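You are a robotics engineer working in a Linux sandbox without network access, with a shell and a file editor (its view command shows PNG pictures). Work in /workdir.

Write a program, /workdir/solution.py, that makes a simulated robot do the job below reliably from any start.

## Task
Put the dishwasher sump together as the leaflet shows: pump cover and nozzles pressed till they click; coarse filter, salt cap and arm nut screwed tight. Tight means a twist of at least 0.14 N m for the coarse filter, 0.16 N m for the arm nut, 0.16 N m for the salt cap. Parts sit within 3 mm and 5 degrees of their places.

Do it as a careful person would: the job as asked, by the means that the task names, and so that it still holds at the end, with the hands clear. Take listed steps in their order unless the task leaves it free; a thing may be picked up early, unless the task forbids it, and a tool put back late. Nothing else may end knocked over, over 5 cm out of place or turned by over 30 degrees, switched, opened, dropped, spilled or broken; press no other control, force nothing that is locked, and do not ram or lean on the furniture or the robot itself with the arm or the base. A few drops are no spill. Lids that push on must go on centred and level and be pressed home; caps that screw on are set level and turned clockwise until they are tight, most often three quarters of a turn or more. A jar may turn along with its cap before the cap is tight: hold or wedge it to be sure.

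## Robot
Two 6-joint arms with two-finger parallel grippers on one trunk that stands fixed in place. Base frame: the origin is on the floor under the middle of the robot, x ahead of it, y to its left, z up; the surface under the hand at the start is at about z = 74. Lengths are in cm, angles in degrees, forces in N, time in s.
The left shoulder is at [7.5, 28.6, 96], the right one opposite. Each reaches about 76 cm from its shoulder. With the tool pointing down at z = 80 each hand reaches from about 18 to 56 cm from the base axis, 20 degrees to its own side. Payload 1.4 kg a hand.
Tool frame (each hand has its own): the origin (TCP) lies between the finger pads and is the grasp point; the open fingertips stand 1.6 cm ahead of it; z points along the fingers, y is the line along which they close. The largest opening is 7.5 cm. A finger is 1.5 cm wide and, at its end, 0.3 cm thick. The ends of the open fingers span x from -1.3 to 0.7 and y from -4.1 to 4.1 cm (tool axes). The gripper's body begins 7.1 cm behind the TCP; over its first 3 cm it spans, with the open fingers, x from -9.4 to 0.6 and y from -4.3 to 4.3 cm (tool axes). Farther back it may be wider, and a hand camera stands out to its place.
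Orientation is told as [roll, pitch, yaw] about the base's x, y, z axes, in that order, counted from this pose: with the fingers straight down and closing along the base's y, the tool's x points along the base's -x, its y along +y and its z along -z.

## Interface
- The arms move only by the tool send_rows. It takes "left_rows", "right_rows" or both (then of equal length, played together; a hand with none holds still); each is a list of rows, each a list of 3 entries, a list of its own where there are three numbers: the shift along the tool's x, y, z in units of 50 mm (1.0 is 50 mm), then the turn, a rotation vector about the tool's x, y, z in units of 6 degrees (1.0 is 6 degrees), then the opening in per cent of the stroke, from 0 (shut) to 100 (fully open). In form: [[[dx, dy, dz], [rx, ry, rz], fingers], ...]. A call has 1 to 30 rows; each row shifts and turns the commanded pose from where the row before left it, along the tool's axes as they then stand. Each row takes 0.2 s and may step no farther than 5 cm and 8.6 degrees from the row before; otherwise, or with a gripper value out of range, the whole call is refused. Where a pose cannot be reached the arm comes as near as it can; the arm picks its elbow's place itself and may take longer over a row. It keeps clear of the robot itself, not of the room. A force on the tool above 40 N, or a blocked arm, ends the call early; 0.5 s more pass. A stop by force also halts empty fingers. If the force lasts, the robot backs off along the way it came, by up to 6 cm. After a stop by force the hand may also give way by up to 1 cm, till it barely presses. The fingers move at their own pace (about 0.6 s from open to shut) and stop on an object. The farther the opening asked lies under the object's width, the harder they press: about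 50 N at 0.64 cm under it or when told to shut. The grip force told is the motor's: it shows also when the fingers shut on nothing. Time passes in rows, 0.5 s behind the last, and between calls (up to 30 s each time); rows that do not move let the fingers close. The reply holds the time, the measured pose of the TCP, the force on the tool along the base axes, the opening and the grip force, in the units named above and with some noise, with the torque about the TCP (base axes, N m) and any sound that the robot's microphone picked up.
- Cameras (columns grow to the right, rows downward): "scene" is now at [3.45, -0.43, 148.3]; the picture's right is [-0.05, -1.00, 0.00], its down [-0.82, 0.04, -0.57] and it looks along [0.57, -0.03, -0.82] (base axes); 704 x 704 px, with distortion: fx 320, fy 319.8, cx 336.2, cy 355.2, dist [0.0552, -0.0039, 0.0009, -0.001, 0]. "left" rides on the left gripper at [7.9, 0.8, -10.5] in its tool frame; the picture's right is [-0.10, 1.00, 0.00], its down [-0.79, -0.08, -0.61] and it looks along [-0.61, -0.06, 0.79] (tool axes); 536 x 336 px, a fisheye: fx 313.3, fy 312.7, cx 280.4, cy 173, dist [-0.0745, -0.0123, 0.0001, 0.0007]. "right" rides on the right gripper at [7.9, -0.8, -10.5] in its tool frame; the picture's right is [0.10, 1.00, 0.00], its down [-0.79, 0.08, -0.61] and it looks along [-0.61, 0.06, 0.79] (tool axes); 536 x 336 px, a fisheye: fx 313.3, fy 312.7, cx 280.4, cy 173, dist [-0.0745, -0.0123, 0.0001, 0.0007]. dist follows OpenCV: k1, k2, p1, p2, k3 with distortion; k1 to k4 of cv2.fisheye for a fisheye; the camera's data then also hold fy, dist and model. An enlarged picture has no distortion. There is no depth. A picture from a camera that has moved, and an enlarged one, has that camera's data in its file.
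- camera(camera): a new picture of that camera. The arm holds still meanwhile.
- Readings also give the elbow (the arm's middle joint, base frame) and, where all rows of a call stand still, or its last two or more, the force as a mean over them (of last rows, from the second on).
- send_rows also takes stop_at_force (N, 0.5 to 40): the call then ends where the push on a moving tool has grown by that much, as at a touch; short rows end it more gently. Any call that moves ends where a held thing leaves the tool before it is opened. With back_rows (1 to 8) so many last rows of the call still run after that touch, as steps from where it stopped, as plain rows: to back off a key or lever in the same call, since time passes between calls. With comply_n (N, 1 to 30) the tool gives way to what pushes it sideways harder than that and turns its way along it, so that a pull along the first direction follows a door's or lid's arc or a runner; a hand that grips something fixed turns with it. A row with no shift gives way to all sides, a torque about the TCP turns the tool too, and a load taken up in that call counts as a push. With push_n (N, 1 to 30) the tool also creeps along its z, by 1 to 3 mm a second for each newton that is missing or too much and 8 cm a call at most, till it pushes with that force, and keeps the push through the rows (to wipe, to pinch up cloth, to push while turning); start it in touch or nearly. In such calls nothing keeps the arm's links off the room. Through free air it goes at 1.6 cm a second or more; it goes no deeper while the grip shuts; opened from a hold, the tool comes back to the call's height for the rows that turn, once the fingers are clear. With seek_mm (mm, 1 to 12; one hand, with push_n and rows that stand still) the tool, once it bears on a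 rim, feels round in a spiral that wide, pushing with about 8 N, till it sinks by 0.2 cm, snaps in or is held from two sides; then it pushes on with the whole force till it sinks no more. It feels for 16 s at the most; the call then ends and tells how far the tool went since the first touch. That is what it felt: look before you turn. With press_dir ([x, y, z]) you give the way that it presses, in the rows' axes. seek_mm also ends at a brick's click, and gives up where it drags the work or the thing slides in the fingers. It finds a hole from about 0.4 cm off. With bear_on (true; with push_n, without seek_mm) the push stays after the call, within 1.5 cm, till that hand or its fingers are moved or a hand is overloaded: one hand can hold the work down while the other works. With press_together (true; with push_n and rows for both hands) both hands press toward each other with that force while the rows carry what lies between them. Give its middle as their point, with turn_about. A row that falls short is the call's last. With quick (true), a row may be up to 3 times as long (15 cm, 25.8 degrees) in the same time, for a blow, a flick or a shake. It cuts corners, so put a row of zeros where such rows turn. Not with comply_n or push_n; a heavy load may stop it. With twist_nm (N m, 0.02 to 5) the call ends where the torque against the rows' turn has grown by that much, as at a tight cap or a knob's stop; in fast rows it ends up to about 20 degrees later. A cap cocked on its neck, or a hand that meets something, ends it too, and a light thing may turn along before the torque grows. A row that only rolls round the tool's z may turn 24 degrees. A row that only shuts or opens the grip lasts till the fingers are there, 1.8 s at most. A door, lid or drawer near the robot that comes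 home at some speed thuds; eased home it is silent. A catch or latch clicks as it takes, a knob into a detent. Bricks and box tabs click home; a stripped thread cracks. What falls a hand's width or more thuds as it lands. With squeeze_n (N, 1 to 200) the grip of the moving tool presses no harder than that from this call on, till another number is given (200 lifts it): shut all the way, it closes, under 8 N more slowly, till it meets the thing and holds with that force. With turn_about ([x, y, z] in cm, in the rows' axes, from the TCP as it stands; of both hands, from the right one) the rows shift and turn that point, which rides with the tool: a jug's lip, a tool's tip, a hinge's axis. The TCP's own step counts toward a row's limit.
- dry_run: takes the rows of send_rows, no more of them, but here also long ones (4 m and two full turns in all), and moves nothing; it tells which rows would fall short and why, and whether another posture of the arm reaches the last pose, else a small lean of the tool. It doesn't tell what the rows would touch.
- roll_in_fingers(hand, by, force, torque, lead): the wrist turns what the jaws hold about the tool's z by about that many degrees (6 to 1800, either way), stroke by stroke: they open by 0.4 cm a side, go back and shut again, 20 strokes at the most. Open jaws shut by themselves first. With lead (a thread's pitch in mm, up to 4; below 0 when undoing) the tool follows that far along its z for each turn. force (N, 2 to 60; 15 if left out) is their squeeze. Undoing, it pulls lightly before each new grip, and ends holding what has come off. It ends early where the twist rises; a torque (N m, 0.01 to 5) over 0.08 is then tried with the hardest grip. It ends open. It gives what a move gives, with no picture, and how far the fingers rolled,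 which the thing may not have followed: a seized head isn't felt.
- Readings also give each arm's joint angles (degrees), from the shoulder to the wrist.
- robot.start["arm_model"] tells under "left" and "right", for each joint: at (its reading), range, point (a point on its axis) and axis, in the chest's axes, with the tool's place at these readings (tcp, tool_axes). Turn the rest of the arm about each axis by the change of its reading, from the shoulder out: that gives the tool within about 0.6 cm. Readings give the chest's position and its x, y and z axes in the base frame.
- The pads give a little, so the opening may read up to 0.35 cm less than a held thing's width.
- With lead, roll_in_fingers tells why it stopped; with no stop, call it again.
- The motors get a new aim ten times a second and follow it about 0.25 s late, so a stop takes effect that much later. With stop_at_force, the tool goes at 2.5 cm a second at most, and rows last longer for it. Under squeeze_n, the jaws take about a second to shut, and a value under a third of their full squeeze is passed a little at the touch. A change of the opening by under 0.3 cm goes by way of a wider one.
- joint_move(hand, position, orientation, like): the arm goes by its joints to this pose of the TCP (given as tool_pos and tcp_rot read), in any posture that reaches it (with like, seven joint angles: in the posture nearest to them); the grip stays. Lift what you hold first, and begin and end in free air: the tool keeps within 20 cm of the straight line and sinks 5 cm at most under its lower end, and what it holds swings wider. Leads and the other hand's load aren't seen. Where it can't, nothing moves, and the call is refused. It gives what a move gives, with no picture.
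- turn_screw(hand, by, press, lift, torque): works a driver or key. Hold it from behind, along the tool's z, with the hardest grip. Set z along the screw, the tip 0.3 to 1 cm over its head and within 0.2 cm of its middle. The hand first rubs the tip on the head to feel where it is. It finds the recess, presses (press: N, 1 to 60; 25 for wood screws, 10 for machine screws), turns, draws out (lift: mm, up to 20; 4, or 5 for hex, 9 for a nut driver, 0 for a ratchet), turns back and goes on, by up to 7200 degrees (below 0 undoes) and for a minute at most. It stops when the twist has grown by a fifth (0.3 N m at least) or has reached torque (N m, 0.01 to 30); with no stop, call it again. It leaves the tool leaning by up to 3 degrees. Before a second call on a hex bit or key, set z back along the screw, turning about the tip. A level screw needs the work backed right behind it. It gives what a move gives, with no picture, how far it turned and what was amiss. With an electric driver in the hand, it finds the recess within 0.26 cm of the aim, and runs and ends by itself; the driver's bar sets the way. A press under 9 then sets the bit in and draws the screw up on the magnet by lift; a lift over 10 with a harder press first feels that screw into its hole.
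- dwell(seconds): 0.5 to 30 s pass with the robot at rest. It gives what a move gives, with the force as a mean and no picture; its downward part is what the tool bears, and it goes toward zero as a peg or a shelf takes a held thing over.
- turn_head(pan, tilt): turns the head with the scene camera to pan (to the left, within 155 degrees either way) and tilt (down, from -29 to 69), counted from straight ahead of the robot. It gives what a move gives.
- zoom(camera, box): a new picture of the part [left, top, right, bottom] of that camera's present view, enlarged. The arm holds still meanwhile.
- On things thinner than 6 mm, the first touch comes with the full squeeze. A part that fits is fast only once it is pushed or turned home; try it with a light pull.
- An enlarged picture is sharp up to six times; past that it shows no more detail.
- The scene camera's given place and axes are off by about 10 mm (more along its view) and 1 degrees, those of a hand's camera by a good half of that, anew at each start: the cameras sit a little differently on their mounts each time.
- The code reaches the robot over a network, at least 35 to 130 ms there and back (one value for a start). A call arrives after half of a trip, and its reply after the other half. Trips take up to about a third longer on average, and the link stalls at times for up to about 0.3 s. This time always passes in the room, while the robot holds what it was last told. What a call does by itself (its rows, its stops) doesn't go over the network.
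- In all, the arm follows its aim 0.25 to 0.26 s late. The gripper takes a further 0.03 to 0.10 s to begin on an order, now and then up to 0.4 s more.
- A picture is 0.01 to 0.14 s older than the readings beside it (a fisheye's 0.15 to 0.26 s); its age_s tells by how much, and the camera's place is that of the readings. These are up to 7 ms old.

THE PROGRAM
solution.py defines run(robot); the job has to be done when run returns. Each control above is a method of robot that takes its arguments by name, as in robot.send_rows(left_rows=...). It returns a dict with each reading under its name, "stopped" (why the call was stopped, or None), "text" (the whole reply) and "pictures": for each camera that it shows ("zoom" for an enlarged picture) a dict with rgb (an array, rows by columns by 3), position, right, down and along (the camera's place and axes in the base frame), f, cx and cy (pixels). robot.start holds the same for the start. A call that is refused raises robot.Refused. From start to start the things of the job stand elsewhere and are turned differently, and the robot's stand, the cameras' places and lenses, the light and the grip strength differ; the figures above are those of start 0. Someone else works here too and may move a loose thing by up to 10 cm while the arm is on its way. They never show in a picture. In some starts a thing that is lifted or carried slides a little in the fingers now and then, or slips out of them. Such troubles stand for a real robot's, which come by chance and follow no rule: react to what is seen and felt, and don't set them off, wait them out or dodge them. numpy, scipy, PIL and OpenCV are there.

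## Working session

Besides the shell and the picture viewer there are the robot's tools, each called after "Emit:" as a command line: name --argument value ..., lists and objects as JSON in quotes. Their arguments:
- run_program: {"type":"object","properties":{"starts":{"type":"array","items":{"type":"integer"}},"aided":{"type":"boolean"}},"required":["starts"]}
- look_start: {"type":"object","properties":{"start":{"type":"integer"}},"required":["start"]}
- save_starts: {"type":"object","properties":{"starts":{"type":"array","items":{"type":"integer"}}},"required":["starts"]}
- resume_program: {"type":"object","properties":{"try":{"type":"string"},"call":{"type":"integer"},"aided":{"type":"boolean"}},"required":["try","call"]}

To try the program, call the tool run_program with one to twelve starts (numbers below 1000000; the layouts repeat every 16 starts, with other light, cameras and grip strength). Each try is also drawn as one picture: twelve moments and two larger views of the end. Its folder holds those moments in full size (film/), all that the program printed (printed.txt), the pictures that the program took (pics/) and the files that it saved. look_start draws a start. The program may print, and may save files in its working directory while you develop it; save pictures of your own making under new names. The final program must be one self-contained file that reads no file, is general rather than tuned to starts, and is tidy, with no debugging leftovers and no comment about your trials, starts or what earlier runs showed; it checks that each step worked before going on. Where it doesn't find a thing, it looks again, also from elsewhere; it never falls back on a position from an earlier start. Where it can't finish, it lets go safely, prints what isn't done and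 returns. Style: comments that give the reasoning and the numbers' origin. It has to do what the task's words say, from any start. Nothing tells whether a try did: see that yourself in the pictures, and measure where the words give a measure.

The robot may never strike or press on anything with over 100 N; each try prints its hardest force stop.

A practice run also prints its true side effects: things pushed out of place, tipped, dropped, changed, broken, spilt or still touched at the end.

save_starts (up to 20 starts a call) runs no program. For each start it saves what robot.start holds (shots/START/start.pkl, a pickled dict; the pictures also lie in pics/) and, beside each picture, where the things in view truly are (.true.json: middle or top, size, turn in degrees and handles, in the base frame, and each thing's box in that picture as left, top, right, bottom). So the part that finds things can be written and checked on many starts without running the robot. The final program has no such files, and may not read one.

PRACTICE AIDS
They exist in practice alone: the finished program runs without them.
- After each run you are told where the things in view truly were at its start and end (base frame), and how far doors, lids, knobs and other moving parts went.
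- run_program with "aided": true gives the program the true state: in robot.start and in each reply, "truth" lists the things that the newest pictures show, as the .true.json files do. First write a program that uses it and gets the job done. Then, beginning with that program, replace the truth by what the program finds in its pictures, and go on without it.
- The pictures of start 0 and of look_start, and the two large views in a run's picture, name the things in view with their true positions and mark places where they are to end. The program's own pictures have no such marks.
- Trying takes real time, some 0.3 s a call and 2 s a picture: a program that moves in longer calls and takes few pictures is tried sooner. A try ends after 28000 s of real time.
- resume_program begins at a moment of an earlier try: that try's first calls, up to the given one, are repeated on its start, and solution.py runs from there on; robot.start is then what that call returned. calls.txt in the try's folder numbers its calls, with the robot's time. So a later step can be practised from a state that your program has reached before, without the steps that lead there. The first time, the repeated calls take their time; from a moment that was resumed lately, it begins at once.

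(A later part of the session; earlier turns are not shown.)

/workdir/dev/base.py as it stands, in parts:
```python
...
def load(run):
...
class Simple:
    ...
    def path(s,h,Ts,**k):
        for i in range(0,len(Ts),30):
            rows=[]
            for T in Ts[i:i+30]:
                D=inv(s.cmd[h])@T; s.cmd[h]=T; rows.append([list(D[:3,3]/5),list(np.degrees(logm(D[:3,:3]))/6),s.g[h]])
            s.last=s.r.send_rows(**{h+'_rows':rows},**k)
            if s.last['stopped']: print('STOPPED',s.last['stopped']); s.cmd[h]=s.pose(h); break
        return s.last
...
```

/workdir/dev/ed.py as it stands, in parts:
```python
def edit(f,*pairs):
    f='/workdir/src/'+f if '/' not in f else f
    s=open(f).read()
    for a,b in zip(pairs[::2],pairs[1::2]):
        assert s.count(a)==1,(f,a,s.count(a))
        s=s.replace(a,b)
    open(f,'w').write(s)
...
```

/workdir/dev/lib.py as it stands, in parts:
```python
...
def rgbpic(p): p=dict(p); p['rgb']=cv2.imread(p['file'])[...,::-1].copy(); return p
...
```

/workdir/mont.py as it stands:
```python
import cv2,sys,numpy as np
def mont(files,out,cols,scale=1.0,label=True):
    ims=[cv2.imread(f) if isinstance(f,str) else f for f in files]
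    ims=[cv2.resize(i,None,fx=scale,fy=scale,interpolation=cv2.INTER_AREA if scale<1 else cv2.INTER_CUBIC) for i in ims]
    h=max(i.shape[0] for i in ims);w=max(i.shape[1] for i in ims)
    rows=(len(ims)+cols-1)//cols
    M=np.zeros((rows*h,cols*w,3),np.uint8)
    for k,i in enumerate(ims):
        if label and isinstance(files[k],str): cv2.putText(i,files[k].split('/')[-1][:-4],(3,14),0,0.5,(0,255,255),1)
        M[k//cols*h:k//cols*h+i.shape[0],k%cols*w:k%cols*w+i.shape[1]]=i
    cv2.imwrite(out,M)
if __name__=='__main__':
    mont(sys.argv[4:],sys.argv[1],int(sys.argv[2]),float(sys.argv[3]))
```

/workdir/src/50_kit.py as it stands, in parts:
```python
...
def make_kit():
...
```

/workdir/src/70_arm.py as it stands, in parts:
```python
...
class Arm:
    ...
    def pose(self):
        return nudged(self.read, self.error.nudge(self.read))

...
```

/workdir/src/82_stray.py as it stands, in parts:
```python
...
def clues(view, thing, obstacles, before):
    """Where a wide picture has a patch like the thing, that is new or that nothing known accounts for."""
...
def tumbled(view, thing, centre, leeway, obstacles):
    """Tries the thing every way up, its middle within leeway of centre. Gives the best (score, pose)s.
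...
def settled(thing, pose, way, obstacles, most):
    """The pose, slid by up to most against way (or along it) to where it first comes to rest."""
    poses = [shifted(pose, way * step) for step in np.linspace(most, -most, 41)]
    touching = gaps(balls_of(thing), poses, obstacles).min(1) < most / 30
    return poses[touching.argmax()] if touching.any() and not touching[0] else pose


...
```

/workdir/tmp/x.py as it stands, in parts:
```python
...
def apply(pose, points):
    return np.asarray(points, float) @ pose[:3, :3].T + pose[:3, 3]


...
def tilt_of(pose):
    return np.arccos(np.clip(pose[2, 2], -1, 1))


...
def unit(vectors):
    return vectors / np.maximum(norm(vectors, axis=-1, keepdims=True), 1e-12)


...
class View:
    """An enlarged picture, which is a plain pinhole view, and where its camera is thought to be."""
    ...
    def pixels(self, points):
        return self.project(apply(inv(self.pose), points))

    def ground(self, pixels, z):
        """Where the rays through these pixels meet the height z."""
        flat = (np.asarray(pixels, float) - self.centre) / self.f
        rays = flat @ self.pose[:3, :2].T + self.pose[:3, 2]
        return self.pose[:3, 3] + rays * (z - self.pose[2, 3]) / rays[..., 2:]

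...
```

```bash
cd /workdir && cat src/92_finder.py src/95_job.py
```

```text
# ----------------------------------------------------------------------------------------------
# Looking for a part that the survey has not found.
# ----------------------------------------------------------------------------------------------
# In the sump's frame: behind it and inside its near wall, which the scene camera cannot see, then
# the rest of the mat.
LOOKOUTS = [(x, y, 2) for x in (-8, 8, 30, -30, 48) for y in (10, -4, -18)]


class Finder(Hands):
    def look_at(self, centre, size):
        """Yields an arm, at each of two places from which its camera sees that centre."""
        for arm in sorted(self.arms.values(), key=lambda arm: norm(centre - arm.base)):
            poses = viewpoints(arm, centre, size, self.models())
            if len(poses) == 2:
                self.take_turn(arm)
                for pose in poses:
                    arm.opening = OPEN
                    self.travel(arm, pose)
                    yield arm
                return

    def wide_views(self, thing, views):
        """Yields (picture, an earlier one like it if there is one, the means to enlarge a part of it)s."""
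        yield [(view, thing.backdrop and thing.backdrop[side], self.scene_view) for side, view in views.items()]
        for centre in apply(self.sump.pose, LOOKOUTS):
            for arm in itertools.islice(self.look_at(centre, 11), 1):
                yield [(arm.look(cube(centre, (12, 12, 0))), None, arm.look)]

    def confirmed(self, thing, guess):
        """The thing's pose, if close pictures from two sides agree on one near the guess."""
        shape, found = thing.shape, None
        centre = apply(guess, shape.middle)
        for arm in self.look_at(centre, shape.size):
            if norm(centre - self.sump.centre) < 18:
                self.sight_sump(arm)
            view, others = arm.look(cube(centre, 0.7 * shape.size + 1.2)), self.models()
            if found is None:
                found = tumbled(view, thing, centre, 1.3, others)
                found = best_first(found + rated(view, thing, [refitted(view, thing, guess, 0.6, 5, others)]))[:6]
            else:
                again = rated(view, thing, [refitted(view, thing, pose, 0.5, 3, others) for _, pose in found])
                found = best_first([((first[0] * second[0]) ** 0.5, second[1]) for first, second in zip(found, again)])
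            stray_note(self, "hand", view, thing, centre, found)    #dev
            if not found or found[0][0] < 0.5:
                return None
        return found and settled(thing, found[0][1], UP, self.models(), 1.0)

    def find_stray(self, thing, views):
        shape, dismissed = thing.shape, []
        for group in self.wide_views(thing, views):
            others, guesses = self.models(), []
            for view, before, enlarge in group:
                for centre in clues(view, thing, others, before):
                    close = enlarge(cube(centre, shape.size + 1))
                    close.mat = view.mat
                    found = tumbled(close, thing, centre, 0.8 + 0.3 * shape.size, others)
                    stray_note(self, "clue", close, thing, centre, found, view, before)    #dev
                    for score, pose in found[:1]:
                        guesses.append((score, settled(thing, pose, unit(view.pose[:3, 3] - centre), others, 4)))
                    if found and found[0][0] > 0.7:
                        break
            for score, guess in best_first(guesses)[:3]:
                if score > 0.42 and all(norm((guess - old)[:3, 3]) > 1 for old in dismissed):
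                    pose = self.confirmed(thing, guess)
                    if pose is not None:
                        return pose
                    dismissed.append(guess)
        raise Mishap(f"the {thing.name} is not to be found")

    def locate(self, thing):
        """Brings up to date where the loose things are, and this one above all."""
        for arm in self.arms.values():
            self.park(arm)
        if thing.stray:
            thing.pose = None
        views = self.survey()
        if thing.pose is None:
            pose = self.find_stray(thing, views)
            centre = apply(pose, thing.shape.middle)
            if thing.name == "thrust ring" and pose[2, 2] < 0:    # it is the same on both sides
                pose = pose @ frame(DOWN)
            thing.stray = tilt_of(pose) > 4 * DEG and not thing.shape.spheres
            thing.pose = thing.shape.centred(pose if thing.stray else turned(yaw_of(pose)), centre)
            thing.tried = ()
            note("FOUND", thing.name, thing.centre, tilt_of(thing.pose) / DEG, truth(self.robot.last, thing))


# ----------------------------------------------------------------------------------------------
# Fitting the parts.
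# ----------------------------------------------------------------------------------------------
# The task asks for 0.14 and 0.16 N m. The joints' friction blurs the reading by up to 0.1 N m,
# and the threads bear more than the fingers can pass on, so about twice that is safe both ways.
TIGHT = 0.3
ATTEMPTS = 8
# Where to aim, time after time, when a part comes down on a rim. The chamfers catch about 0.15 cm.
ASIDE = 0.15 * np.array([(0, 0, 0), (0, 0, 0), (1, 0, 0), (-1, 0, 0), (0, 1, 0), (0, -1, 0), (0, 0, 0)])


class Job(Finder):
    def seat_of(self, step, like=None):
        """Where the step's part belongs; of the turns that look the same, the one nearest to like."""
        mate, period = self.things[step.mate].pose, self.things[step.part].period
        seat = upright(*apply(mate, step.place), yaw_of(mate))
        if like is None:
            return seat
        astray = wrapped(yaw_of(like) - yaw_of(seat), period) if period and not step.thread else 0
        return upright(*seat[:3, 3], yaw_of(like) - astray)

    def pressed_seat(self, step, like):
        """The nozzle arm has play: it tips by 3.3 degrees under a nozzle, which has to lean with it."""
        seat, mate = self.seat_of(step, like), self.things[step.mate]
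        lean = 3.3 * DEG * (mate is self.bar) * unit(np.cross(UP, seat[:3, 3] - mate.centre))
        return nudged(seat, np.r_[0, 0, 0, lean])

    def align(self, arm, step):
        """Looks afresh at the load and at what it goes on to. Gives the seat."""
        view = self.sight_load(arm)
        slide = offset(inv(arm.hold), arm.grasp)
        if norm(slide[:3]) > 0.9 or slide[2] < -0.35 or norm(slide[3:5]) > 12 * DEG:
            raise Mishap(f"the {step.part} has slid too far in the fingers")
        if step.mate == self.bar.name:
            self.sight_bar(arm, view)
        elif not self.sight_sump(arm, view):
            raise Mishap("the sump is not seen past the fingers")
        return self.pressed_seat(step, arm.held)

    def passes(self, arm, seat, gate, step):
        """Whether the load drops past a rim, by itself or after a light rub.

        A rim under 0.5 cm high is lost in the doubt of the readings, and is left to the last look."""
        def under(limit):
            if any(step.hole):    # caught off its middle, it tips in the fingers and does not stop the hand
                self.sight_load(arm)
            note("   hole", apply(arm.held, step.hole)[2] - seat[2, 3])
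            return apply(arm.held, step.hole)[2] - seat[2, 3] < limit

        if under(gate - 0.35):
            return True
        self.sink(arm, seat, max(gate - 0.6, -0.1))
        if under(gate - 0.35):
            return True
        self.bear(arm, seat, 1.2 if any(step.hole) else 2.5, 0.25)
        return under(max(gate - 0.35, 0.5))

    def land(self, arm, seat):
        """The last of the way down. Each time that the load falls short, the arm leans on it more."""
        if arm.held[2, 3] - seat[2, 3] > 0.9:
            self.sink(arm, seat, 0.6)
            if self.sink(arm, seat, 0.3) > 1.2:
                raise Mishap(f"the {arm.load.name} sticks on its way down")
        for _ in range(3):
            if self.sink(arm, seat, -0.15) < 0.12:
                break

    def clicks(self, arm, seat):
        """Presses ever harder until the click is heard; these catches give at 4 to 12 N."""
        for push in (3, 6, 9, 12, 15, 18):
            if "snap" in arm.heard or "click" in arm.heard or norm((arm.held - seat)[:2, 3]) > 0.6:
                break
            arm.make_up(seat[:3, 3], 0.6, 0, 0.5)
            self.bear(arm, seat, push, 0.15 if push == 3 else 0)
        return "snap" in arm.heard or "click" in arm.heard

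    def swing(self, arm, axis, angle, pace=5 * DEG, **options):
        """Turns the load about an upright axis by pace a row. Gives whether a twist ended that."""
        held = arm.held
        angles = np.linspace(0, angle, int(abs(angle) / pace) + 2)[1:]
        return arm.move(*[upright(*axis[:2], held[2, 3], yaw_of(held) + part) @ inv(arm.hold) for part in angles],
                        **options)

    def catches(self, arm, seat, step):
        """Starts a thread with a first stroke under light pressure, and tries it with a light pull."""
        if self.bear(arm, seat, 3, 0.15) > step.gates[-1] - 0.1:
            return False
        for _ in range(3):
            arm.make_up(seat[:3, 3], 0.5, 0, 0.5)
            if self.swing(arm, seat[:3, 3], -FIRST_STROKE / 3, 2 * DEG, push=4, twist_nm=TIGHT):
                self.swing(arm, seat[:3, 3], wrapped(yaw_of(seat) - yaw_of(arm.held)) + 5 * DEG)    # cocked
                return False
            note("   start", offset(arm.held, seat) * U, arm.twist)
        low = arm.held[2, 3] - seat[2, 3]
        arm.lag[2] = 0
        return self.bear(arm, self.seat_of(step, arm.held), -4) < low + 0.45

    def lower(self, arm, seat, step):
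        """Takes the load down past each rim in turn, and at the last one gets it to click or catch."""
        self.travel(arm, shifted(seat, UP * (step.gates[0] + 2.6)) @ inv(arm.hold))
        seat, arm.heard = self.align(arm, step), ""
        for gate in step.gates:
            for aside in ASIDE:
                # In stages and always downward, so that the joints' friction keeps to one side.
                for above, turn in ((1.5, 0.8), (0.85, 0.5)):
                    if arm.held[2, 3] - seat[2, 3] > gate + above + 0.2:
                        self.sink(arm, seat, gate + above, turn)
                seat = frame(seat, self.align(arm, step)[:3, 3])
                target = shifted(seat, aside)
                for above in (0.5, 0.25):
                    self.sink(arm, target, gate + above)
                if norm((arm.held - target)[:2, 3]) > 0.1:
                    self.sink(arm, target, gate + 0.1)
                self.sink(arm, target, max(gate - 0.5, 0))
                if gate == step.gates[-1] and (step.clicks or step.thread):
                    arm.load.fast = self.clicks(arm, target) if step.clicks else self.catches(arm, target, step)
                    if arm.load.fast:
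                        break
                elif self.passes(arm, target, gate, step):
                    break
                note("  BLOCKED", gate, aside)
                arm.lag = np.zeros(6)
                arm.move(shifted(arm.pose, UP * 1.2), shifted(seat, UP * (gate + 1.8)) @ inv(arm.hold), stride=1.0)
            else:
                raise Mishap(f"the {step.part} does not go on")

    def regrip(self, arm, thing, pitch, start, look):
        """Lets go of a part on its thread, swings back to the yaw start and takes it again."""
        arm.release()
        grip, yaw = thing.grips[0], start - yaw_of(thing.pose)
        if thing.period:    # a rib is taken by its ends and by its sides in turn
            quarters = np.floor((yaw + 3 * DEG) / (np.pi / 2))
            arm.opening = grip.width + 3 * PLAY
            grip, yaw = thing.grips[0 if quarters % 2 else 1], quarters * np.pi / 2
            arm.play([arm.aim])
        back = wrapped(arm.yaw - yaw_of(thing.pose) - yaw)
        way = [thing.pose @ grasp(grip, pitch, yaw + part) for part in np.linspace(back, 0, int(abs(back) / 0.12) + 2)]
        arm.move(*[shifted(pose, UP * 0.2) for pose in way])
        if look:
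            self.sight_placed(arm, thing, doubt(0.05, 0.15, 0.3, 3))
            thing.pose = upright(*thing.pose[:3, 3], yaw_of(thing.pose))
        self.close_on(arm, thing, thing.pose @ grasp(grip, pitch, yaw), grip.width)
        thing.pose = upright(*thing.pose[:3, 3], arm.yaw - yaw)
        arm.load, arm.hold = thing, inv(arm.pose) @ thing.pose

    def screw(self, arm, step):
        """Stroke by stroke, until a fresh grip can turn the part no further with the twist TIGHT."""
        thing, seat = arm.load, self.seat_of(step)
        thing.pose = upright(*seat[:2, 3], np.clip(arm.held[2, 3], seat[2, 3], seat[2, 3] + step.thread), yaw_of(arm.held))
        pitch, start = stroke_for(arm, thing, self.models(thing))
        note("SCREW", pitch / DEG, start / DEG)
        tight = False
        for count in range(round(2 * step.thread / step.lead * 2 * np.pi / STROKE) + 3):
            self.regrip(arm, thing, pitch, start, look=count % 6 == 0)    # which keeps its height known
            angle = -25 * DEG if tight else wrapped(start - STROKE - arm.yaw)
            stopped = self.swing(arm, seat[:3, 3], angle, (1.5 if tight else 5) * DEG, twist_nm=TIGHT, squeeze_n=45)
            gone = wrapped(yaw_of(thing.pose) - yaw_of(arm.held))
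            note("  stroke", gone / DEG, arm.twist, arm.force, arm.width, truth(arm.reply, thing))
            height = max(thing.pose[2, 3] - step.lead * gone / (2 * np.pi), seat[2, 3])
            thing.pose = upright(*seat[:2, 3], height, yaw_of(arm.held))
            if tight and stopped:
                return
            tight = stopped
        raise Mishap(f"the {thing.name} does not get tight")

    def misfit(self, step):
        """By how much the part is off its seat, as a share of the 3 mm and 5 degrees allowed."""
        pose = self.things[step.part].pose
        seat, middle = self.seat_of(step, pose), self.things[step.part].shape.middle
        shift = apply(pose, middle) - apply(seat, middle)
        turn = norm(offset(pose, seat)[3:]) if step.part != "valve ball" else 0
        note("SEATED", step.part, shift, offset(pose, seat)[3:] / DEG, truth(self.robot.last, self.things[step.part]))
        return max(norm(shift[:2]) / 0.3, abs(shift[2]) / 0.3, turn / (5 * DEG))

    def check(self, arm, step):
        """Looks, if need be from two places, whether the part sits as it should."""
        thing, seen = self.things[step.part], False
        for again in (False, True):
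            if again:
                self.travel(arm, nudged(arm.pose, np.r_[turned(arm.yaw) @ (-1, 0, 2), 0, 0, 0]))
            if step.mate == self.bar.name:
                self.sight_bar(arm)
            if self.sight_placed(arm, thing, doubt(0.2, 0.3, 1.5, 3)):
                seen = True
                if self.misfit(step) < 1:
                    return
        thing.stray = not (seen and thing.fast)
        raise Mishap(f"the {thing.name} does not sit right" if seen else f"the {thing.name} is not seen on its seat")

    def straighten(self):
        """Turns the nozzle arm along the sump, as the leaflet shows it."""
        bar, arm = self.bar, self.arms["right"]
        step = next(step for step in STEPS if step.part == bar.name)
        grips = [Grip(2.55, 0.4, RIB_SIDES, side * (INNER_HOLE + OUTER_HOLE) / 2) for side in (-1, 1)]
        for _ in range(7):
            self.take_turn(arm)
            yaw = arm.bearing(bar.centre)
            self.travel(arm, frame(leaning(yaw, 22 * DEG), bar.centre + turned(yaw) @ (-4, 0, 9)))
            self.sight_bar(arm)
            seat = self.seat_of(step, bar.pose)
            angle = wrapped(yaw_of(seat) - yaw_of(bar.pose))
            note("STRAIGHT", angle / DEG)
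            if abs(angle) < 2.5 * DEG:
                return
            plan = planned(self.arms.values(), bar, bar.pose, self.models(bar), grips=grips)
            self.take_hold(plan, bar)
            for _ in range(2):
                plan.arm.make_up(plan.arm.pose[:3, 3], height=0)
                self.swing(plan.arm, seat[:3, 3], np.clip(wrapped(yaw_of(seat) - yaw_of(plan.arm.held)), -0.2, 0.2), DEG)
            self.let_go(plan.arm)
            bar.tried = ()
        raise Mishap("the nozzle arm does not lie along the sump")

    def bring(self, step):
        """Gets the part into a hand that can seat it. Gives that arm and the seat, turned to suit it."""
        thing = self.things[step.part]
        for _ in range(6):
            plan, taken, place = self.next_move(thing, shifted(self.seat_of(step), UP * step.thread), step.thread > 0)
            self.pick(plan, taken)
            if place is None:
                return plan.arm, self.seat_of(step, plan.seat)
            self.put_down(plan.arm, place)
            taken.tried = ()
            if taken.stray:
                self.locate(taken)
        raise Mishap(f"the {thing.name} cannot be taken so that it can be seated")

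    def fit(self, step):
        thing = self.things[step.part]
        self.locate(thing)
        thing.fast &= norm((thing.pose - self.seat_of(step))[:3, 3]) < 1.2
        if thing.fast:
            plan = planned(self.arms.values(), thing, thing.pose, self.models(thing))
            arm = plan.arm
            self.take_hold(plan, thing)
            thing.stray = False
            if step.clicks:
                self.bear(arm, self.pressed_seat(step, thing.pose), 9)
        else:
            arm, seat = self.bring(step)
            self.lower(arm, seat, step)
        if step.thread:
            self.screw(arm, step)
        elif not step.clicks:
            self.land(arm, self.seat_of(step, arm.held))
        self.let_go(arm)
        thing.pose = self.seat_of(step, thing.pose)
        self.check(arm, step)
        self.loose.remove(thing)

    def set_aside(self, arm):
        """Puts down on the mat what the hand still carries, upright if it sits in the fingers so."""
        thing = arm.load
        arm.lag = np.zeros(6)
        self.lift(arm, 3)
        try:
            self.sight_load(arm)
            place = self.free_place(arm, thing, inv(arm.hold), arm.width)[1]
        except Mishap:
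            thing.stray, place = True, None
        if arm.width < 0.2:
            thing.pose = arm.load = None
            return
        if place is None:
            spot = self.open_spot(arm, thing)
            place = thing.shape.lying(frame(leaning(arm.bearing(spot), 15 * DEG)) @ arm.hold, spot)
        self.put_down(arm, place)

    def clear_hands(self):
        """Leaves both hands empty and parked."""
        for arm in self.arms.values():
            if arm.load and not arm.load.fast and arm.load in self.loose:
                self.set_aside(arm)
            if arm.opening == 0:
                arm.release()
            self.park(arm)

    def begin(self):
        for arm in self.arms.values():
            self.park(arm)
            arm.find_mount()
        self.find_sump()

    def persist(self, task):
        """Whether the task worked, at once or with cleared hands and a fresh look."""
        for attempt in range(ATTEMPTS):
            try:
                if attempt:
                    self.clear_hands()
                task()
                return True
            except (Mishap, self.robot.Refused) as trouble:
                print(f"Setback: {trouble}.")
                note("MISHAP", trouble, self.robot.n)
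        return False

    def run(self):
        tasks = [("finding the sump", self.begin)]
        for step in STEPS:
            if step.mate != "sump":
                tasks.append(("", self.straighten))
            tasks.append((step.part, functools.partial(self.fit, step)))
        tasks.append(("laying the nozzle arm along the sump", self.straighten))
        tasks = tasks[-getattr(self, "left", 99):]    #dev
        while tasks and self.persist(tasks[0][1]):
            del tasks[0]
            self.left = len(tasks); checkpoint(self, tasks[0][0] if tasks else "end")    #dev
        self.persist(self.clear_hands)
        print("Not done: " + ", ".join(name for name, _ in tasks if name) if tasks else "The sump is put together.")


def run(robot):
    Job(robot).run()
```

```bash
cd /workdir && cat dev/lib.py dev/base.py dev/build.py dev/m.py dev/l.py dev/ed.py
```

```text
import sys,contextlib,itertools,collections,functools,dataclasses; sys.path.insert(0,'/workdir/dev'); sys.path.insert(0,'/workdir')
from base import *
from mont import mont
from scipy.spatial.transform import Rotation
from scipy.linalg import block_diag
_F=[None]
def note(*a): print(*[round(float(x),3) if isinstance(x,(float,np.floating)) else x for x in a],flush=True,file=_F[0])
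U=np.array([1,1,1,57.3,57.3,57.3])
for _f in sorted(glob.glob('/workdir/src/*.py')): exec(compile(open(_f).read(),_f,'exec'))
def told(p): return frame(Rotation.from_matrix(np.array([p['right'],p['down'],p['along']]).T).as_matrix(),p['position'])
def rgbpic(p): p=dict(p); p['rgb']=cv2.imread(p['file'])[...,::-1].copy(); return p
def draw(v,pts,col=(0,0,255),im=None,s=1):
    if im is None: im=cv2.resize(v.rgb[...,::-1].copy(),None,fx=s,fy=s,interpolation=cv2.INTER_CUBIC)
    for u in v.pixels(pts): cv2.circle(im,tuple(np.clip(((u+.5)*s-.5)*16,-1e6,1e6).astype(int).tolist()),10,col,-1,cv2.LINE_AA,4)
    return im
_n=[0]; _R=[None]
def dump(views,thing,fit,others):
    if _R[0] is None: return
    for v in views:
        _n[0]+=1
        im=draw(v,v.edges([(thing.shape,fit.pose)],others)[0]); cv2.drawContours(im,cv2.findContours(v.blind,cv2.RETR_LIST,cv2.CHAIN_APPROX_SIMPLE)[0],-1,(255,128,0),1)
        cv2.imwrite(f'fit_{_R[0].n:04d}_{_n[0]:03d}_{thing.name.replace(" ","")}.jpg',im)
        with open('fits.pkl','ab') as f: pickle.dump(dict(n=_R[0].n,k=_n[0],name=thing.name,png=cv2.imencode('.png',v.rgb)[1],f=v.f,c=v.centre,pose=v.pose,blind=cv2.imencode('.png',v.blind)[1],fit=tuple(fit),others={t.name:t.pose for t in _R[0].job.things.values() if t.pose is not None and t is not thing}),f)
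def fits(run):
    if not os.path.exists(run+'/fits.pkl'): return
    with open(run+'/fits.pkl','rb') as f:
        while True:
            try: yield pickle.load(f)
            except EOFError: return
def viewof(d):
    v=View(dict(rgb=cv2.imdecode(d['png'],1),f=d['f'],cx=d['c'][0]+.5,cy=d['c'][1]+.5),d['pose']); v.blind=cv2.imdecode(d['blind'],0); return v
def checkpoint(J,tag):
    d=dict(eye=J.eye,lens=J.lens,things={n:t.pose for n,t in J.things.items()},loose=[t.name for t in J.loose],fast=[t.name for t in J.things.values() if t.fast],left=J.left,arms={h:{k:(v.name if k=='load' and v else v) for k,v in a.__dict__.items() if k not in('robot','reply')} for h,a in J.arms.items()})
    pickle.dump(d,open(f'ck_{J.robot.n}.pkl','wb')); note('CK',J.robot.n,tag,'t=%.0f cpu=%.0f sim=%.0f'%(time.time()-J.t0,time.process_time(),J.robot.last.get('time_s',0)))
def make(cls,robot,resume=None):
    R=Logged(robot); _R[0]=R; _F[0]=open('notes.txt','w')
    if resume:
        st=pickle.load(open('/workdir/shots/0/start.pkl','rb')); R.start={**st,**{k:v for k,v in robot.start.items() if k!='pictures'}}
    J=cls(R); R.job=J; J.t0=time.time()
    if resume:
        d=pickle.load(open(glob.glob(f'/workdir/runs/{resume[0]}*/ck_{resume[1]}.pkl')[0],'rb')); R.n=resume[1]; J.eye,J.lens=d['eye'],d['lens']
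        for n,p in d['things'].items(): J.things[n].pose=p
        J.loose=[J.things[n] for n in d['loose']]; J.left=d['left']
        for n in d['fast']: J.things[n].fast=True
        for h,a in J.arms.items():
            a.__dict__.update(d['arms'][h]); a.load=a.load and J.things[a.load]
    return J
def extra(r): return [l for l in r['text'].split('\n') if not l.startswith(('left_','right_','time_s','chest','head','left joints','right joints','stops so far'))]

def truth(r,thing):
    T=[t for t in r.get("truth",[]) if thing.name.startswith(t["name"])]
    if thing.pose is not None: T=sorted(T,key=lambda t:norm(t['centre']-thing.centre))[:1]
    return [(t["centre"], t["foot_top_z"], t["tilt"], t["yaw"]) for t in T]

def packed(v): return v and dict(png=cv2.imencode('.png',v.rgb)[1],f=v.f,c=v.centre,pose=v.pose,blind=cv2.imencode('.png',v.blind)[1],mat=v.mat)
def stray_note(J,kind,v,thing,centre,found,wide=None,before=None):
    T=truth(J.robot.last,thing); T=sorted(T,key=lambda t:norm(t[0]-centre))[:1]
    note('  ',kind,J.robot.n,centre,*['%.2f%s%d'%(s,np.round(apply(p,thing.shape.middle),1),tilt_of(p)/DEG) for s,p in found[:3]],'true',[(t[0],t[2]) for t in T])
    im=draw(v,v.edges([(thing.shape,found[0][1])],J.models())[0]) if found else v.rgb[...,::-1]
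    cv2.imwrite(f'stray_{J.robot.n:04d}_{kind}.jpg',im)
    with open('stray.pkl','ab') as f: pickle.dump(dict(n=J.robot.n,kind=kind,name=thing.name,view=packed(v),wide=packed(wide),before=packed(before),centre=centre,found=found,truth=T,others={t.name:t.pose for t in J.things.values() if t.pose is not None}),f)
import cv2, numpy as np, time, os, sys, pickle, json, glob
from scipy.spatial.transform import Rotation as Rot
np.set_printoptions(precision=2,suppress=True,linewidth=170)
R0=np.diag([-1.,1,-1])
def rot(rpy): return Rot.from_euler('xyz',rpy,degrees=True).as_matrix()@R0
def expm(v): return cv2.Rodrigues(np.asarray(v,float))[0]
def logm(R): return Rot.from_matrix(R).as_rotvec()
def frame(R=None,p=(0,0,0)):
    T=np.eye(4)
    if R is not None: T[:3,:3]=R[:3,:3]
    T[:3,3]=p; return T
inv=np.linalg.inv
class Logged:
    """logs every call and reply (without rgb)"""
    def __init__(s,robot):
        s.r=robot; s.start=robot.start; s.Refused=robot.Refused; s.f=open('log.pkl','wb'); s.n=0; s.put('start',{},robot.start)
    def put(s,name,k,r):
        r=dict(r); r['pictures']={c:{a:b for a,b in p.items() if a!='rgb'} for c,p in r.get('pictures',{}).items()}
        pickle.dump((s.n,name,k,r),s.f); s.f.flush()
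    def __getattr__(s,name):
        def f(**k):
            r=getattr(s.r,name)(**k); s.last=r; s.n+=1; s.put(name,k,r); return r
        return f
def load(run):
    L=[]
    with open(run+'/log.pkl','rb') as f:
        while True:
            try: L.append(pickle.load(f))
            except EOFError: break
    files=sorted(glob.glob(run+'/pics/*.png'),key=lambda x:int(os.path.basename(x).split('_')[0]))
    n=sum(len(e[3]['pictures']) for e in L[1:])
    files=files[len(files)-n:]; i=0
    for e in L[1:]:
        for p in e[3]['pictures'].values():
            p['file']=files[i]; i+=1
    return L
class Kin:
    def __init__(s,start,h):
        m=start['arm_model'][h]; j=[0,1,3,4,5,6]; c=np.array(start['chest position'])
        s.at=np.radians(m['at'])[j]; s.rng=np.radians(m['range'])[j]; s.pt=np.array(m['point'])[j]+c
        s.ax=np.array(m['axis'])[j]; s.ax/=np.linalg.norm(s.ax,axis=1)[:,None]
        u,_,v=np.linalg.svd(np.array(m['tool_axes']).T); s.T0=frame(u@v,np.array(m['tcp'])+c)
    def fk(s,q,jac=False):
        T=np.eye(4); A=[];P=[]
        for a,p,d in zip(s.ax,s.pt,q-s.at):
            A.append(T[:3,:3]@a); P.append(T[:3,:3]@p+T[:3,3]); R=expm(a*d); T=T@frame(R,p-R@p)
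        T=T@s.T0
        if not jac: return T
        A=np.array(A); return T,np.vstack([np.cross(A,T[:3,3]-np.array(P)).T,A.T])
    def ik(s,G,q):
        q=np.array(q)
        for i in range(40):
            T,J=s.fk(q,True); e=np.r_[G[:3,3]-T[:3,3],20*logm(G[:3,:3]@T[:3,:3].T)]; J[3:]*=20
            if np.abs(e).max()<1e-4: break
            d=np.linalg.solve(J.T@J+0.05*np.eye(6),J.T@e); q=np.clip(q+d*min(1,0.4/np.abs(d).max()),*s.rng.T)
        return q,np.linalg.norm(e)
class Simple:
    def __init__(s,robot):
        s.r=Logged(robot); s.last=robot.start; s.kin={h:Kin(robot.start,h) for h in('left','right')}; s.cmd={h:s.pose(h) for h in s.kin}; s.g={h:100 for h in s.kin}
    def pose(s,h): return frame(rot(s.last[h+'_tcp_rot']),s.last[h+'_tool_pos'])
    def q(s,h): return np.radians(s.last[h+'_joint angles'])[[0,1,3,4,5,6]]
    def path(s,h,Ts,**k):
        for i in range(0,len(Ts),30):
            rows=[]
            for T in Ts[i:i+30]:
                D=inv(s.cmd[h])@T; s.cmd[h]=T; rows.append([list(D[:3,3]/5),list(np.degrees(logm(D[:3,:3]))/6),s.g[h]])
            s.last=s.r.send_rows(**{h+'_rows':rows},**k)
            if s.last['stopped']: print('STOPPED',s.last['stopped']); s.cmd[h]=s.pose(h); break
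        return s.last
    def go(s,h,G,step=2.5,**k):
        A=s.cmd[h]; rv=logm(A[:3,:3].T@G[:3,:3]); d=G[:3,3]-A[:3,3]
        n=int(max(np.linalg.norm(d)/step,np.degrees(np.linalg.norm(rv))/7))+1
        return s.path(h,[frame(A[:3,:3]@expm(rv*t),A[:3,3]+d*t) for t in np.arange(1,n+1)/n],**k)
def tool(h,p,tilt,roll):
    b=np.array([6,30 if h=='left' else -30]); az=np.arctan2(p[1]-b[1],p[0]-b[0])
    return frame(expm([0,0,az])@expm([0,-np.radians(tilt),0])@expm([0,0,np.radians(roll)])@R0,p)
import ast,glob,re,sys
src=open('/workdir/src/00_head.txt').read()+''.join(open(f).read() for f in sorted(glob.glob('/workdir/src/*.py')))
lines=src.split('\n'); drop=set()
def devcall(n): return isinstance(n,ast.Expr) and isinstance(n.value,ast.Call) and getattr(n.value.func,'id','') in('note','dump')
for n in ast.walk(ast.parse(src)):
    if devcall(n): drop|=set(range(n.lineno-1,n.end_lineno))
out='\n'.join(l for i,l in enumerate(lines) if i not in drop and not l.rstrip().endswith('#dev'))
out=re.sub(r'\n{4,}','\n\n\n',out).rstrip()+'\n'
tree=ast.parse(out)
for w in('note(','dump(','truth','extra(','checkpoint','#dev','open(',' U)','robot.last'):
    bad=[l for l in out.split('\n') if re.search(r'(?<![\w_])'+re.escape(w),l)]
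    assert not bad,(w,bad)
names={n.id for n in ast.walk(tree) if isinstance(n,ast.Name) and isinstance(n.ctx,ast.Load)}
attrs={n.attr for n in ast.walk(tree) if isinstance(n,ast.Attribute) and isinstance(n.ctx,ast.Load)}
defs={n.name for n in ast.walk(tree) if isinstance(n,(ast.FunctionDef,ast.ClassDef))}|{n.id for n in ast.walk(tree) if isinstance(n,ast.Name) and isinstance(n.ctx,ast.Store)}|{n.attr for n in ast.walk(tree) if isinstance(n,ast.Attribute) and isinstance(n.ctx,ast.Store)}|{a.arg for n in ast.walk(tree) if isinstance(n,ast.arguments) for a in n.args+n.kwonlyargs+[x for x in(n.vararg,n.kwarg) if x]}
import builtins
imported={(a.asname or a.name) for n in ast.walk(tree) if isinstance(n,(ast.Import,ast.ImportFrom)) for a in n.names}
print('unused',sorted((defs|imported)-names-attrs-{'_','run','__init__'})); print('undefined',sorted(names-defs-imported-set(dir(builtins))))
print('long',[(i+1,len(l)) for i,l in enumerate(out.split('\n')) if len(l)>120], len(out.split('\n')),'lines')
open(sys.argv[1] if sys.argv[1:] else '/workdir/solution.py','w').write(out)
"""m.py run pattern before after [exclude] [max]: context round matches in notes"""
import sys,re,glob
for f in sorted(glob.glob('/workdir/runs/'+sys.argv[1]+'/notes.txt')):
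    L=[l for l in open(f).read().split('\n') if not (len(sys.argv)>5 and sys.argv[5] and re.search(sys.argv[5],l))]
    I=[i for i,l in enumerate(L) if re.search(sys.argv[2],l)][:int(sys.argv[6]) if len(sys.argv)>6 else 99]; done=-1
    for i in I:
        if i-int(sys.argv[3])>done+1 or done<0: print('--',f.split('/')[-2])
        for j in range(max(done+1,i-int(sys.argv[3])),min(len(L),i+int(sys.argv[4])+1)):
            l=L[j]; done=j
            print(re.sub(r'\b0\.(?=\d)','.',re.sub(r' +',' ',l)).replace('[ ','[').replace(' ]',']').replace('-0. ','0 ').replace(' 0. ',' 0 ').replace('np.float64','').strip()[:200])
"""l.py run from to [thing]: calls with commanded and read motion"""
from base import *
L=load(glob.glob('/workdir/runs/'+sys.argv[1])[0]); a,b=int(sys.argv[2]),int(sys.argv[3])
P=lambda r,h: frame(rot(r[h+'_tcp_rot']),r[h+'_tool_pos'])
aim={h:P(L[0][3],h) for h in('left','right')}; h='right'
for n,name,k,r in L[1:]:
    if name=='send_rows':
        h='left' if 'left_rows' in k else 'right'
        for d,w,g in k[h+'_rows']: aim[h]=aim[h]@frame(expm(np.radians(w)*6),np.array(d)*5)
    if name=='joint_move': h=k['hand']; aim[h]=frame(rot(k['orientation']),k['position'])
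    if a<=n<=b:
        T=[(t['centre'],t['tilt'],t['yaw']) for t in r.get('truth',[]) if len(sys.argv)>4 and t['name']==sys.argv[4]]
        if name=='send_rows': print(n,len(k[h+'_rows']),h[0],'aim',aim[h][:3,3],'read',np.array(r[h+'_tool_pos']),r[h+'_gripper_width'],np.round(r[h+'_ft_force']).astype(int),*[f'{x[:5]}={y}' for x,y in k.items() if 'rows' not in x],*T,'STOP' if r['stopped'] else '','OOR' if 'out of reach' in r['text'] else '')
        else: print(n,name,*T)
    if name=='send_rows' and r['stopped']: aim[h]=P(r,h)
def edit(f,*pairs):
    f='/workdir/src/'+f if '/' not in f else f
    s=open(f).read()
    for a,b in zip(pairs[::2],pairs[1::2]):
        assert s.count(a)==1,(f,a,s.count(a))
        s=s.replace(a,b)
    open(f,'w').write(s)
def between(f,a,b,new):
    """replaces from a up to (not including) b"""
    f='/workdir/src/'+f if '/' not in f else f
    s=open(f).read(); assert s.count(a)==1,(a,s.count(a)); i=s.index(a); j=s.index(b,i+1) if b else len(s)
    open(f,'w').write(s[:i]+new+s[j:])
```

```bash
cd /workdir && ls runs/018_start43 | grep -v fit_ | head -40; ls runs/018_start43/pics | sed -n '485,515p'; cat tmp/fake.py | head -60; nproc; free -g
```

```text
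calls.txt
ck_108.pkl
ck_149.pkl
ck_188.pkl
ck_310.pkl
ck_396.pkl
ck_43.pkl
ck_442.pkl
ck_75.pkl
ck_8.pkl
film
film.png
fits.pkl
log.pkl
notes.txt
pics
printed.txt
solution.py
import sys; sys.path.insert(0,'/workdir/dev'); sys.path.insert(0,'/workdir/tmp')
from p import *
lib._F[0]=open('/workdir/tmp/fake.txt','w')
class Fake:
    class Refused(Exception): pass
    def __init__(s,J):
        s.J=J; s.start=J.robot.start; s.r=dict(s.start); s.P={h:a.read for h,a in J.arms.items()}; s.n=0; s.turn=collections.Counter(); s.t=0; s.pics=0; s.last=s.r
    def send_rows(s,twist_nm=None,squeeze_n=None,**k):
        (h,rows),=k.items(); h=h[:-5]; a=s.J.arms[h]; r=s.r; r.update(stopped=None,text='',heard=''); s.n+=1; s.t+=.2*len(rows)+.6; assert 0<len(rows)<31; json.dumps(rows)
        st=a.load and next(x for x in STEPS if x.part==a.load.name)
        for d,w,g in rows:
            assert norm(d)<=1 and norm(w)*6<=8.6 and 0<=g<=100,(d,w,g)
            s.P[h]=s.P[h]@frame(rotation(np.array(w)*6*DEG),np.array(d)*5)
            if twist_nm:
                s.turn[st.part]+=norm(w)*6
                if s.turn[st.part]>360*st.thread/st.lead: r['stopped']='the torque grew'; break
        P=nudged(s.P[h],-a.thrust); P=shifted(P,UP*a.thrust[2])
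        if st:
            seat=s.J.seat_of(st); L=P@a.hold; z=L[2,3]-seat[2,3]-max(0,st.thread-s.turn[st.part]/360*st.lead)
            if norm((L-seat)[:2,3])<1 and (z<0 or s.turn[st.part]): P=shifted(P,-UP*z); r['heard']='snap' if z<-1 and st.clicks else ''
            elif L[2,3]<TABLE: P=shifted(P,UP*(TABLE-L[2,3]))
        r[h+'_tool_pos']=P[:3,3]; r[h+'_tcp_rot']=Rotation.from_matrix(P[:3,:3]@DOWN).as_euler('xyz',degrees=True)
        if g>0: r[h+'_gripper_width']=g*.075
        elif squeeze_n==22:
            f=sys._getframe(3).f_locals; r[h+'_gripper_width']=f['width']-.1
        return dict(r)
    def joint_move(s,hand,position,orientation,like): s.P[hand]=frame(rot(orientation),position); return dict(s.r,stopped=None)
    def camera(s,camera): return s.r
class V: 
    def __init__(s): s.pose=np.eye(4)
def look(s,p): s.robot.pics+=1; return V()
Arm.look=look; lib.fitted=lambda views,parts,guess,prior,others=(),tries=3: Fit(guess,.9,doubt(.02,.02,.1,.1),100); lib.checkpoint=lambda J,t: note('CK',t,J.robot.t,J.robot.n,J.robot.pics)
lib.mat_tints=lambda *a:0
Job.begin=lambda s:None; Job.survey=lambda s,*a:None
for i in map(int,sys.argv[1:]):
    J=layout(i); R=J.robot=Fake(J)
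    for a in J.arms.values(): a.robot=R
    J.run(); print(i,R.t,R.n,R.pics)
2
               total        used        free      shared  buff/cache   available
Mem:               3           0           3           0           0           3
Swap:              0           0           0
```

```bash
cd /workdir && ls runs/018_start43/pics | sort -n | tail -40; python dev/m.py '018_start43' 'MISHAP' 4 8 '' 2
```

```text
465_zoom.json
465_zoom.png
474_zoom.json
474_zoom.png
475_zoom.json
475_zoom.png
486_zoom.json
486_zoom.png
487_zoom.json
487_zoom.png
490_zoom.json
490_zoom.png
491_zoom.json
491_zoom.png
493_zoom.json
493_zoom.png
495_zoom.json
495_zoom.png
500_zoom.json
500_zoom.png
507_zoom.json
507_zoom.png
508_zoom.json
508_zoom.png
509_zoom.json
509_zoom.png
510_zoom.json
510_zoom.png
511_zoom.json
511_zoom.png
513_zoom.json
513_zoom.png
514_zoom.json
514_zoom.png
515_zoom.json
515_zoom.png
516_zoom.json
516_zoom.png
517_zoom.json
517_zoom.png
-- 018_start43
CK 310 salt cap t=993 cpu=117 sim=0
options [((2.1), 'salt cap')]
PICK salt cap right 2.127 18.0 [53.03 -53.11 74.]
sight salt cap .19 376 [-1.72 .07 -.6 1.42 -.77 -.48]
MISHAP the salt cap is not where it was 317
survey: lost salt cap
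survey salt cap .659 (array([47.29, -55.62, 74.]), 0)
options [((2.3), 'salt cap')]
PICK salt cap right 2.35 15.0 [47.29 -55.62 74.]
sight salt cap .851 367 [-.08 -.46 -.1 -.53 .48 .01]
sight salt cap .869 357 [-.09 -.03 .22 -.16 .18 -.01]
at grasp 1 [-.09 .03 -.12 -.2 .07 -.21] 43.332
shut 4.81 4.9
-- 018_start43
at grasp 0 [-.01 .01 .06 -.13 -.65 -.06] 46.292
shut 3.28 3.25
load nozzle arm .945 521 [-.01 -.07 .05 .43 -.17 .29] 3.22
!! ['stopped in row 16 (right hand): the held thing left the tool; the commanded pose is now the measured one']
MISHAP the right arm fell short: stopped in row 16 (right hand): the held thing left the tool; the commanded pose is now the measured one 455
survey nozzle arm .551 (array([59.37, -15.83, 74.]), 78)
options [(inf, 'nozzle arm'), (inf, 'arm nut')]
MISHAP no hand can get at the nozzle arm 462
options [(inf, 'nozzle arm'), (inf, 'arm nut')]
MISHAP no hand can get at the nozzle arm 464
options [(inf, 'nozzle arm'), (inf, 'arm nut')]
MISHAP no hand can get at the nozzle arm 466
options [(inf, 'nozzle arm'), (inf, 'arm nut')]
```

```bash
cd /workdir && cat > tmp/s1.py <<'E'
import sys; sys.path.insert(0,'/workdir/dev')
from lib import *
L=load('/workdir/runs/018_start43')
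d=pickle.load(open('/workdir/runs/018_start43/ck_442.pkl','rb'))
K=make_kit()
for n,p in d['things'].items(): K[n].pose=p
for e in L[440:466]:
    print(e[0],e[1],{k:v for k,v in e[2].items() if 'rows' not in k},[os.path.basename(p['file']) for p in e[3]['pictures'].values()])
def view(n): return View(rgbpic(L[n][3]['pictures']['zoom']),d['eye'])
E
python tmp/s1.py
```

```text
440 send_rows {'squeeze_n': 200} []
441 zoom {'camera': 'right', 'box': [244, 56, 333, 145]} ['486_zoom.png']
442 zoom {'camera': 'right', 'box': [95, 0, 508, 336]} ['487_zoom.png']
443 send_rows {} []
444 zoom {'camera': 'scene', 'box': [108, 249, 375, 516]} ['490_zoom.png']
445 zoom {'camera': 'scene', 'box': [304, 224, 579, 498]} ['491_zoom.png']
446 send_rows {} []
447 zoom {'camera': 'right', 'box': [75, 0, 476, 336]} ['493_zoom.png']
448 send_rows {} []
449 zoom {'camera': 'right', 'box': [74, 0, 468, 336]} ['495_zoom.png']
450 send_rows {} []
451 send_rows {} []
452 send_rows {'squeeze_n': 22} []
453 send_rows {'squeeze_n': 200} []
454 zoom {'camera': 'right', 'box': [68, 0, 471, 336]} ['500_zoom.png']
455 send_rows {} []
456 send_rows {} []
457 send_rows {} []
458 send_rows {} []
459 joint_move {'hand': 'right', 'position': [50.32, -10.49, 100.26], 'orientation': [-0.7000000000000002, -29.39999999999999, 11.300000000000002], 'like': [25.2, 32.1, 0.0, 60.1, 59.2, 97.5, 12.2]} []
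460 send_rows {} []
461 zoom {'camera': 'scene', 'box': [108, 249, 375, 516]} ['507_zoom.png']
462 zoom {'camera': 'scene', 'box': [304, 224, 579, 498]} ['508_zoom.png']
463 zoom {'camera': 'scene', 'box': [108, 249, 375, 516]} ['509_zoom.png']
464 zoom {'camera': 'scene', 'box': [304, 224, 579, 498]} ['510_zoom.png']
465 zoom {'camera': 'scene', 'box': [108, 249, 375, 516]} ['511_zoom.png']
```

```bash
cd /workdir && python - <<'E'
s=open('tmp/s1.py').read()
s=s.replace("for e in L[440:466]:\n    print(e[0],e[1],{k:v for k,v in e[2].items() if 'rows' not in k},[os.path.basename(p['file']) for p in e[3]['pictures'].values()])\n","")
s+='''
T=K['nozzle arm']; T.pose=None
others=[t.model for t in K.values() if t.pose is not None]
for b,a in((444,461),(445,462)):
    B,A=view(b),view(a); t=time.time()
    cs=clues(A,T,others,B); print(cs,time.time()-t)
    for c in cs[:2]:
        t=time.time(); f=tumbled(A,T,c,0.8+0.3*T.shape.size,others)
        print(c,['%.2f%s%d'%(s,np.round(apply(p,T.shape.middle),1),tilt_of(p)/DEG) for s,p in f[:3]],time.time()-t)
        if f: print(apply(settled(T,f[0][1],unit(A.pose[:3,3]-c),others,4),T.shape.middle))
'''
open('tmp/s1.py','w').write(s)
E
python tmp/s1.py
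```

```text
Traceback (most recent call last):
  File "/workdir/tmp/s1.py", line 13, in <module>
    cs=clues(A,T,others,B); print(cs,time.time()-t)
  File "/workdir/src/82_stray.py", line 43, in clues
    scale = view.f / norm(ground[within].mean(0) - view.pose[:3, 3]) / 3
                          ^^^^^^
NameError: name 'ground' is not defined. Did you mean: 'around'?
```

```bash
cd /workdir && python - <<'E'
import sys; sys.path.insert(0,'dev')
from ed import *
edit('82_stray.py',"norm(ground[within].mean(0) - view.pose[:3, 3])","norm(view.ground(pixels[within], TABLE).mean(0) - view.pose[:3, 3])")
E
python tmp/s1.py; python -m pyflakes --version; python -m pylint --version
```

```text
[array([ 53.21, -20.38,  80.01]), array([56.3 , -9.09, 80.17]), array([70.65,  0.2 , 74.74]), array([71.85, 13.32, 74.73])] 0.1850719451904297
[ 53.21 -20.38  80.01] ['0.67[ 55.6 -16.9  80.8]51', '0.60[ 53.9 -18.3  79.6]121', '0.59[ 56.2 -17.2  80. ]52'] 7.564110040664673
[ 55.58 -16.92  80.79]
[56.3  -9.09 80.17] ['0.69[ 58.  -12.5  78.2]127', '0.65[56.3 -8.5 80.6]83', '0.63[56.7 -6.  80.4]52'] 7.480326175689697
[ 58.04 -12.46  78.17]
[array([ 54.37, -18.7 ,  79.99]), array([ 62.49, -33.07,  74.74]), array([56.7 , -7.62, 80.01]), array([ 61.87, -46.02,  74.71])] 0.15861916542053223
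[ 54.37 -18.7   79.99] ['0.78[ 58.6 -15.6  76.6]128', '0.72[ 58.1 -15.5  77.2]127', '0.72[ 58.2 -15.6  77.9]52'] 7.64144229888916
[ 58.6  -15.58  76.58]
[ 62.49 -33.07  74.74] ['0.31[ 59.7 -28.7  72.6]51', '0.24[ 60.1 -28.9  72.2]51', '0.23[ 59.9 -28.7  72.7]125'] 6.046168804168701
[ 59.7  -28.66  72.64]
python3.13: No module named pyflakes
python3.13: No module named pylint
```

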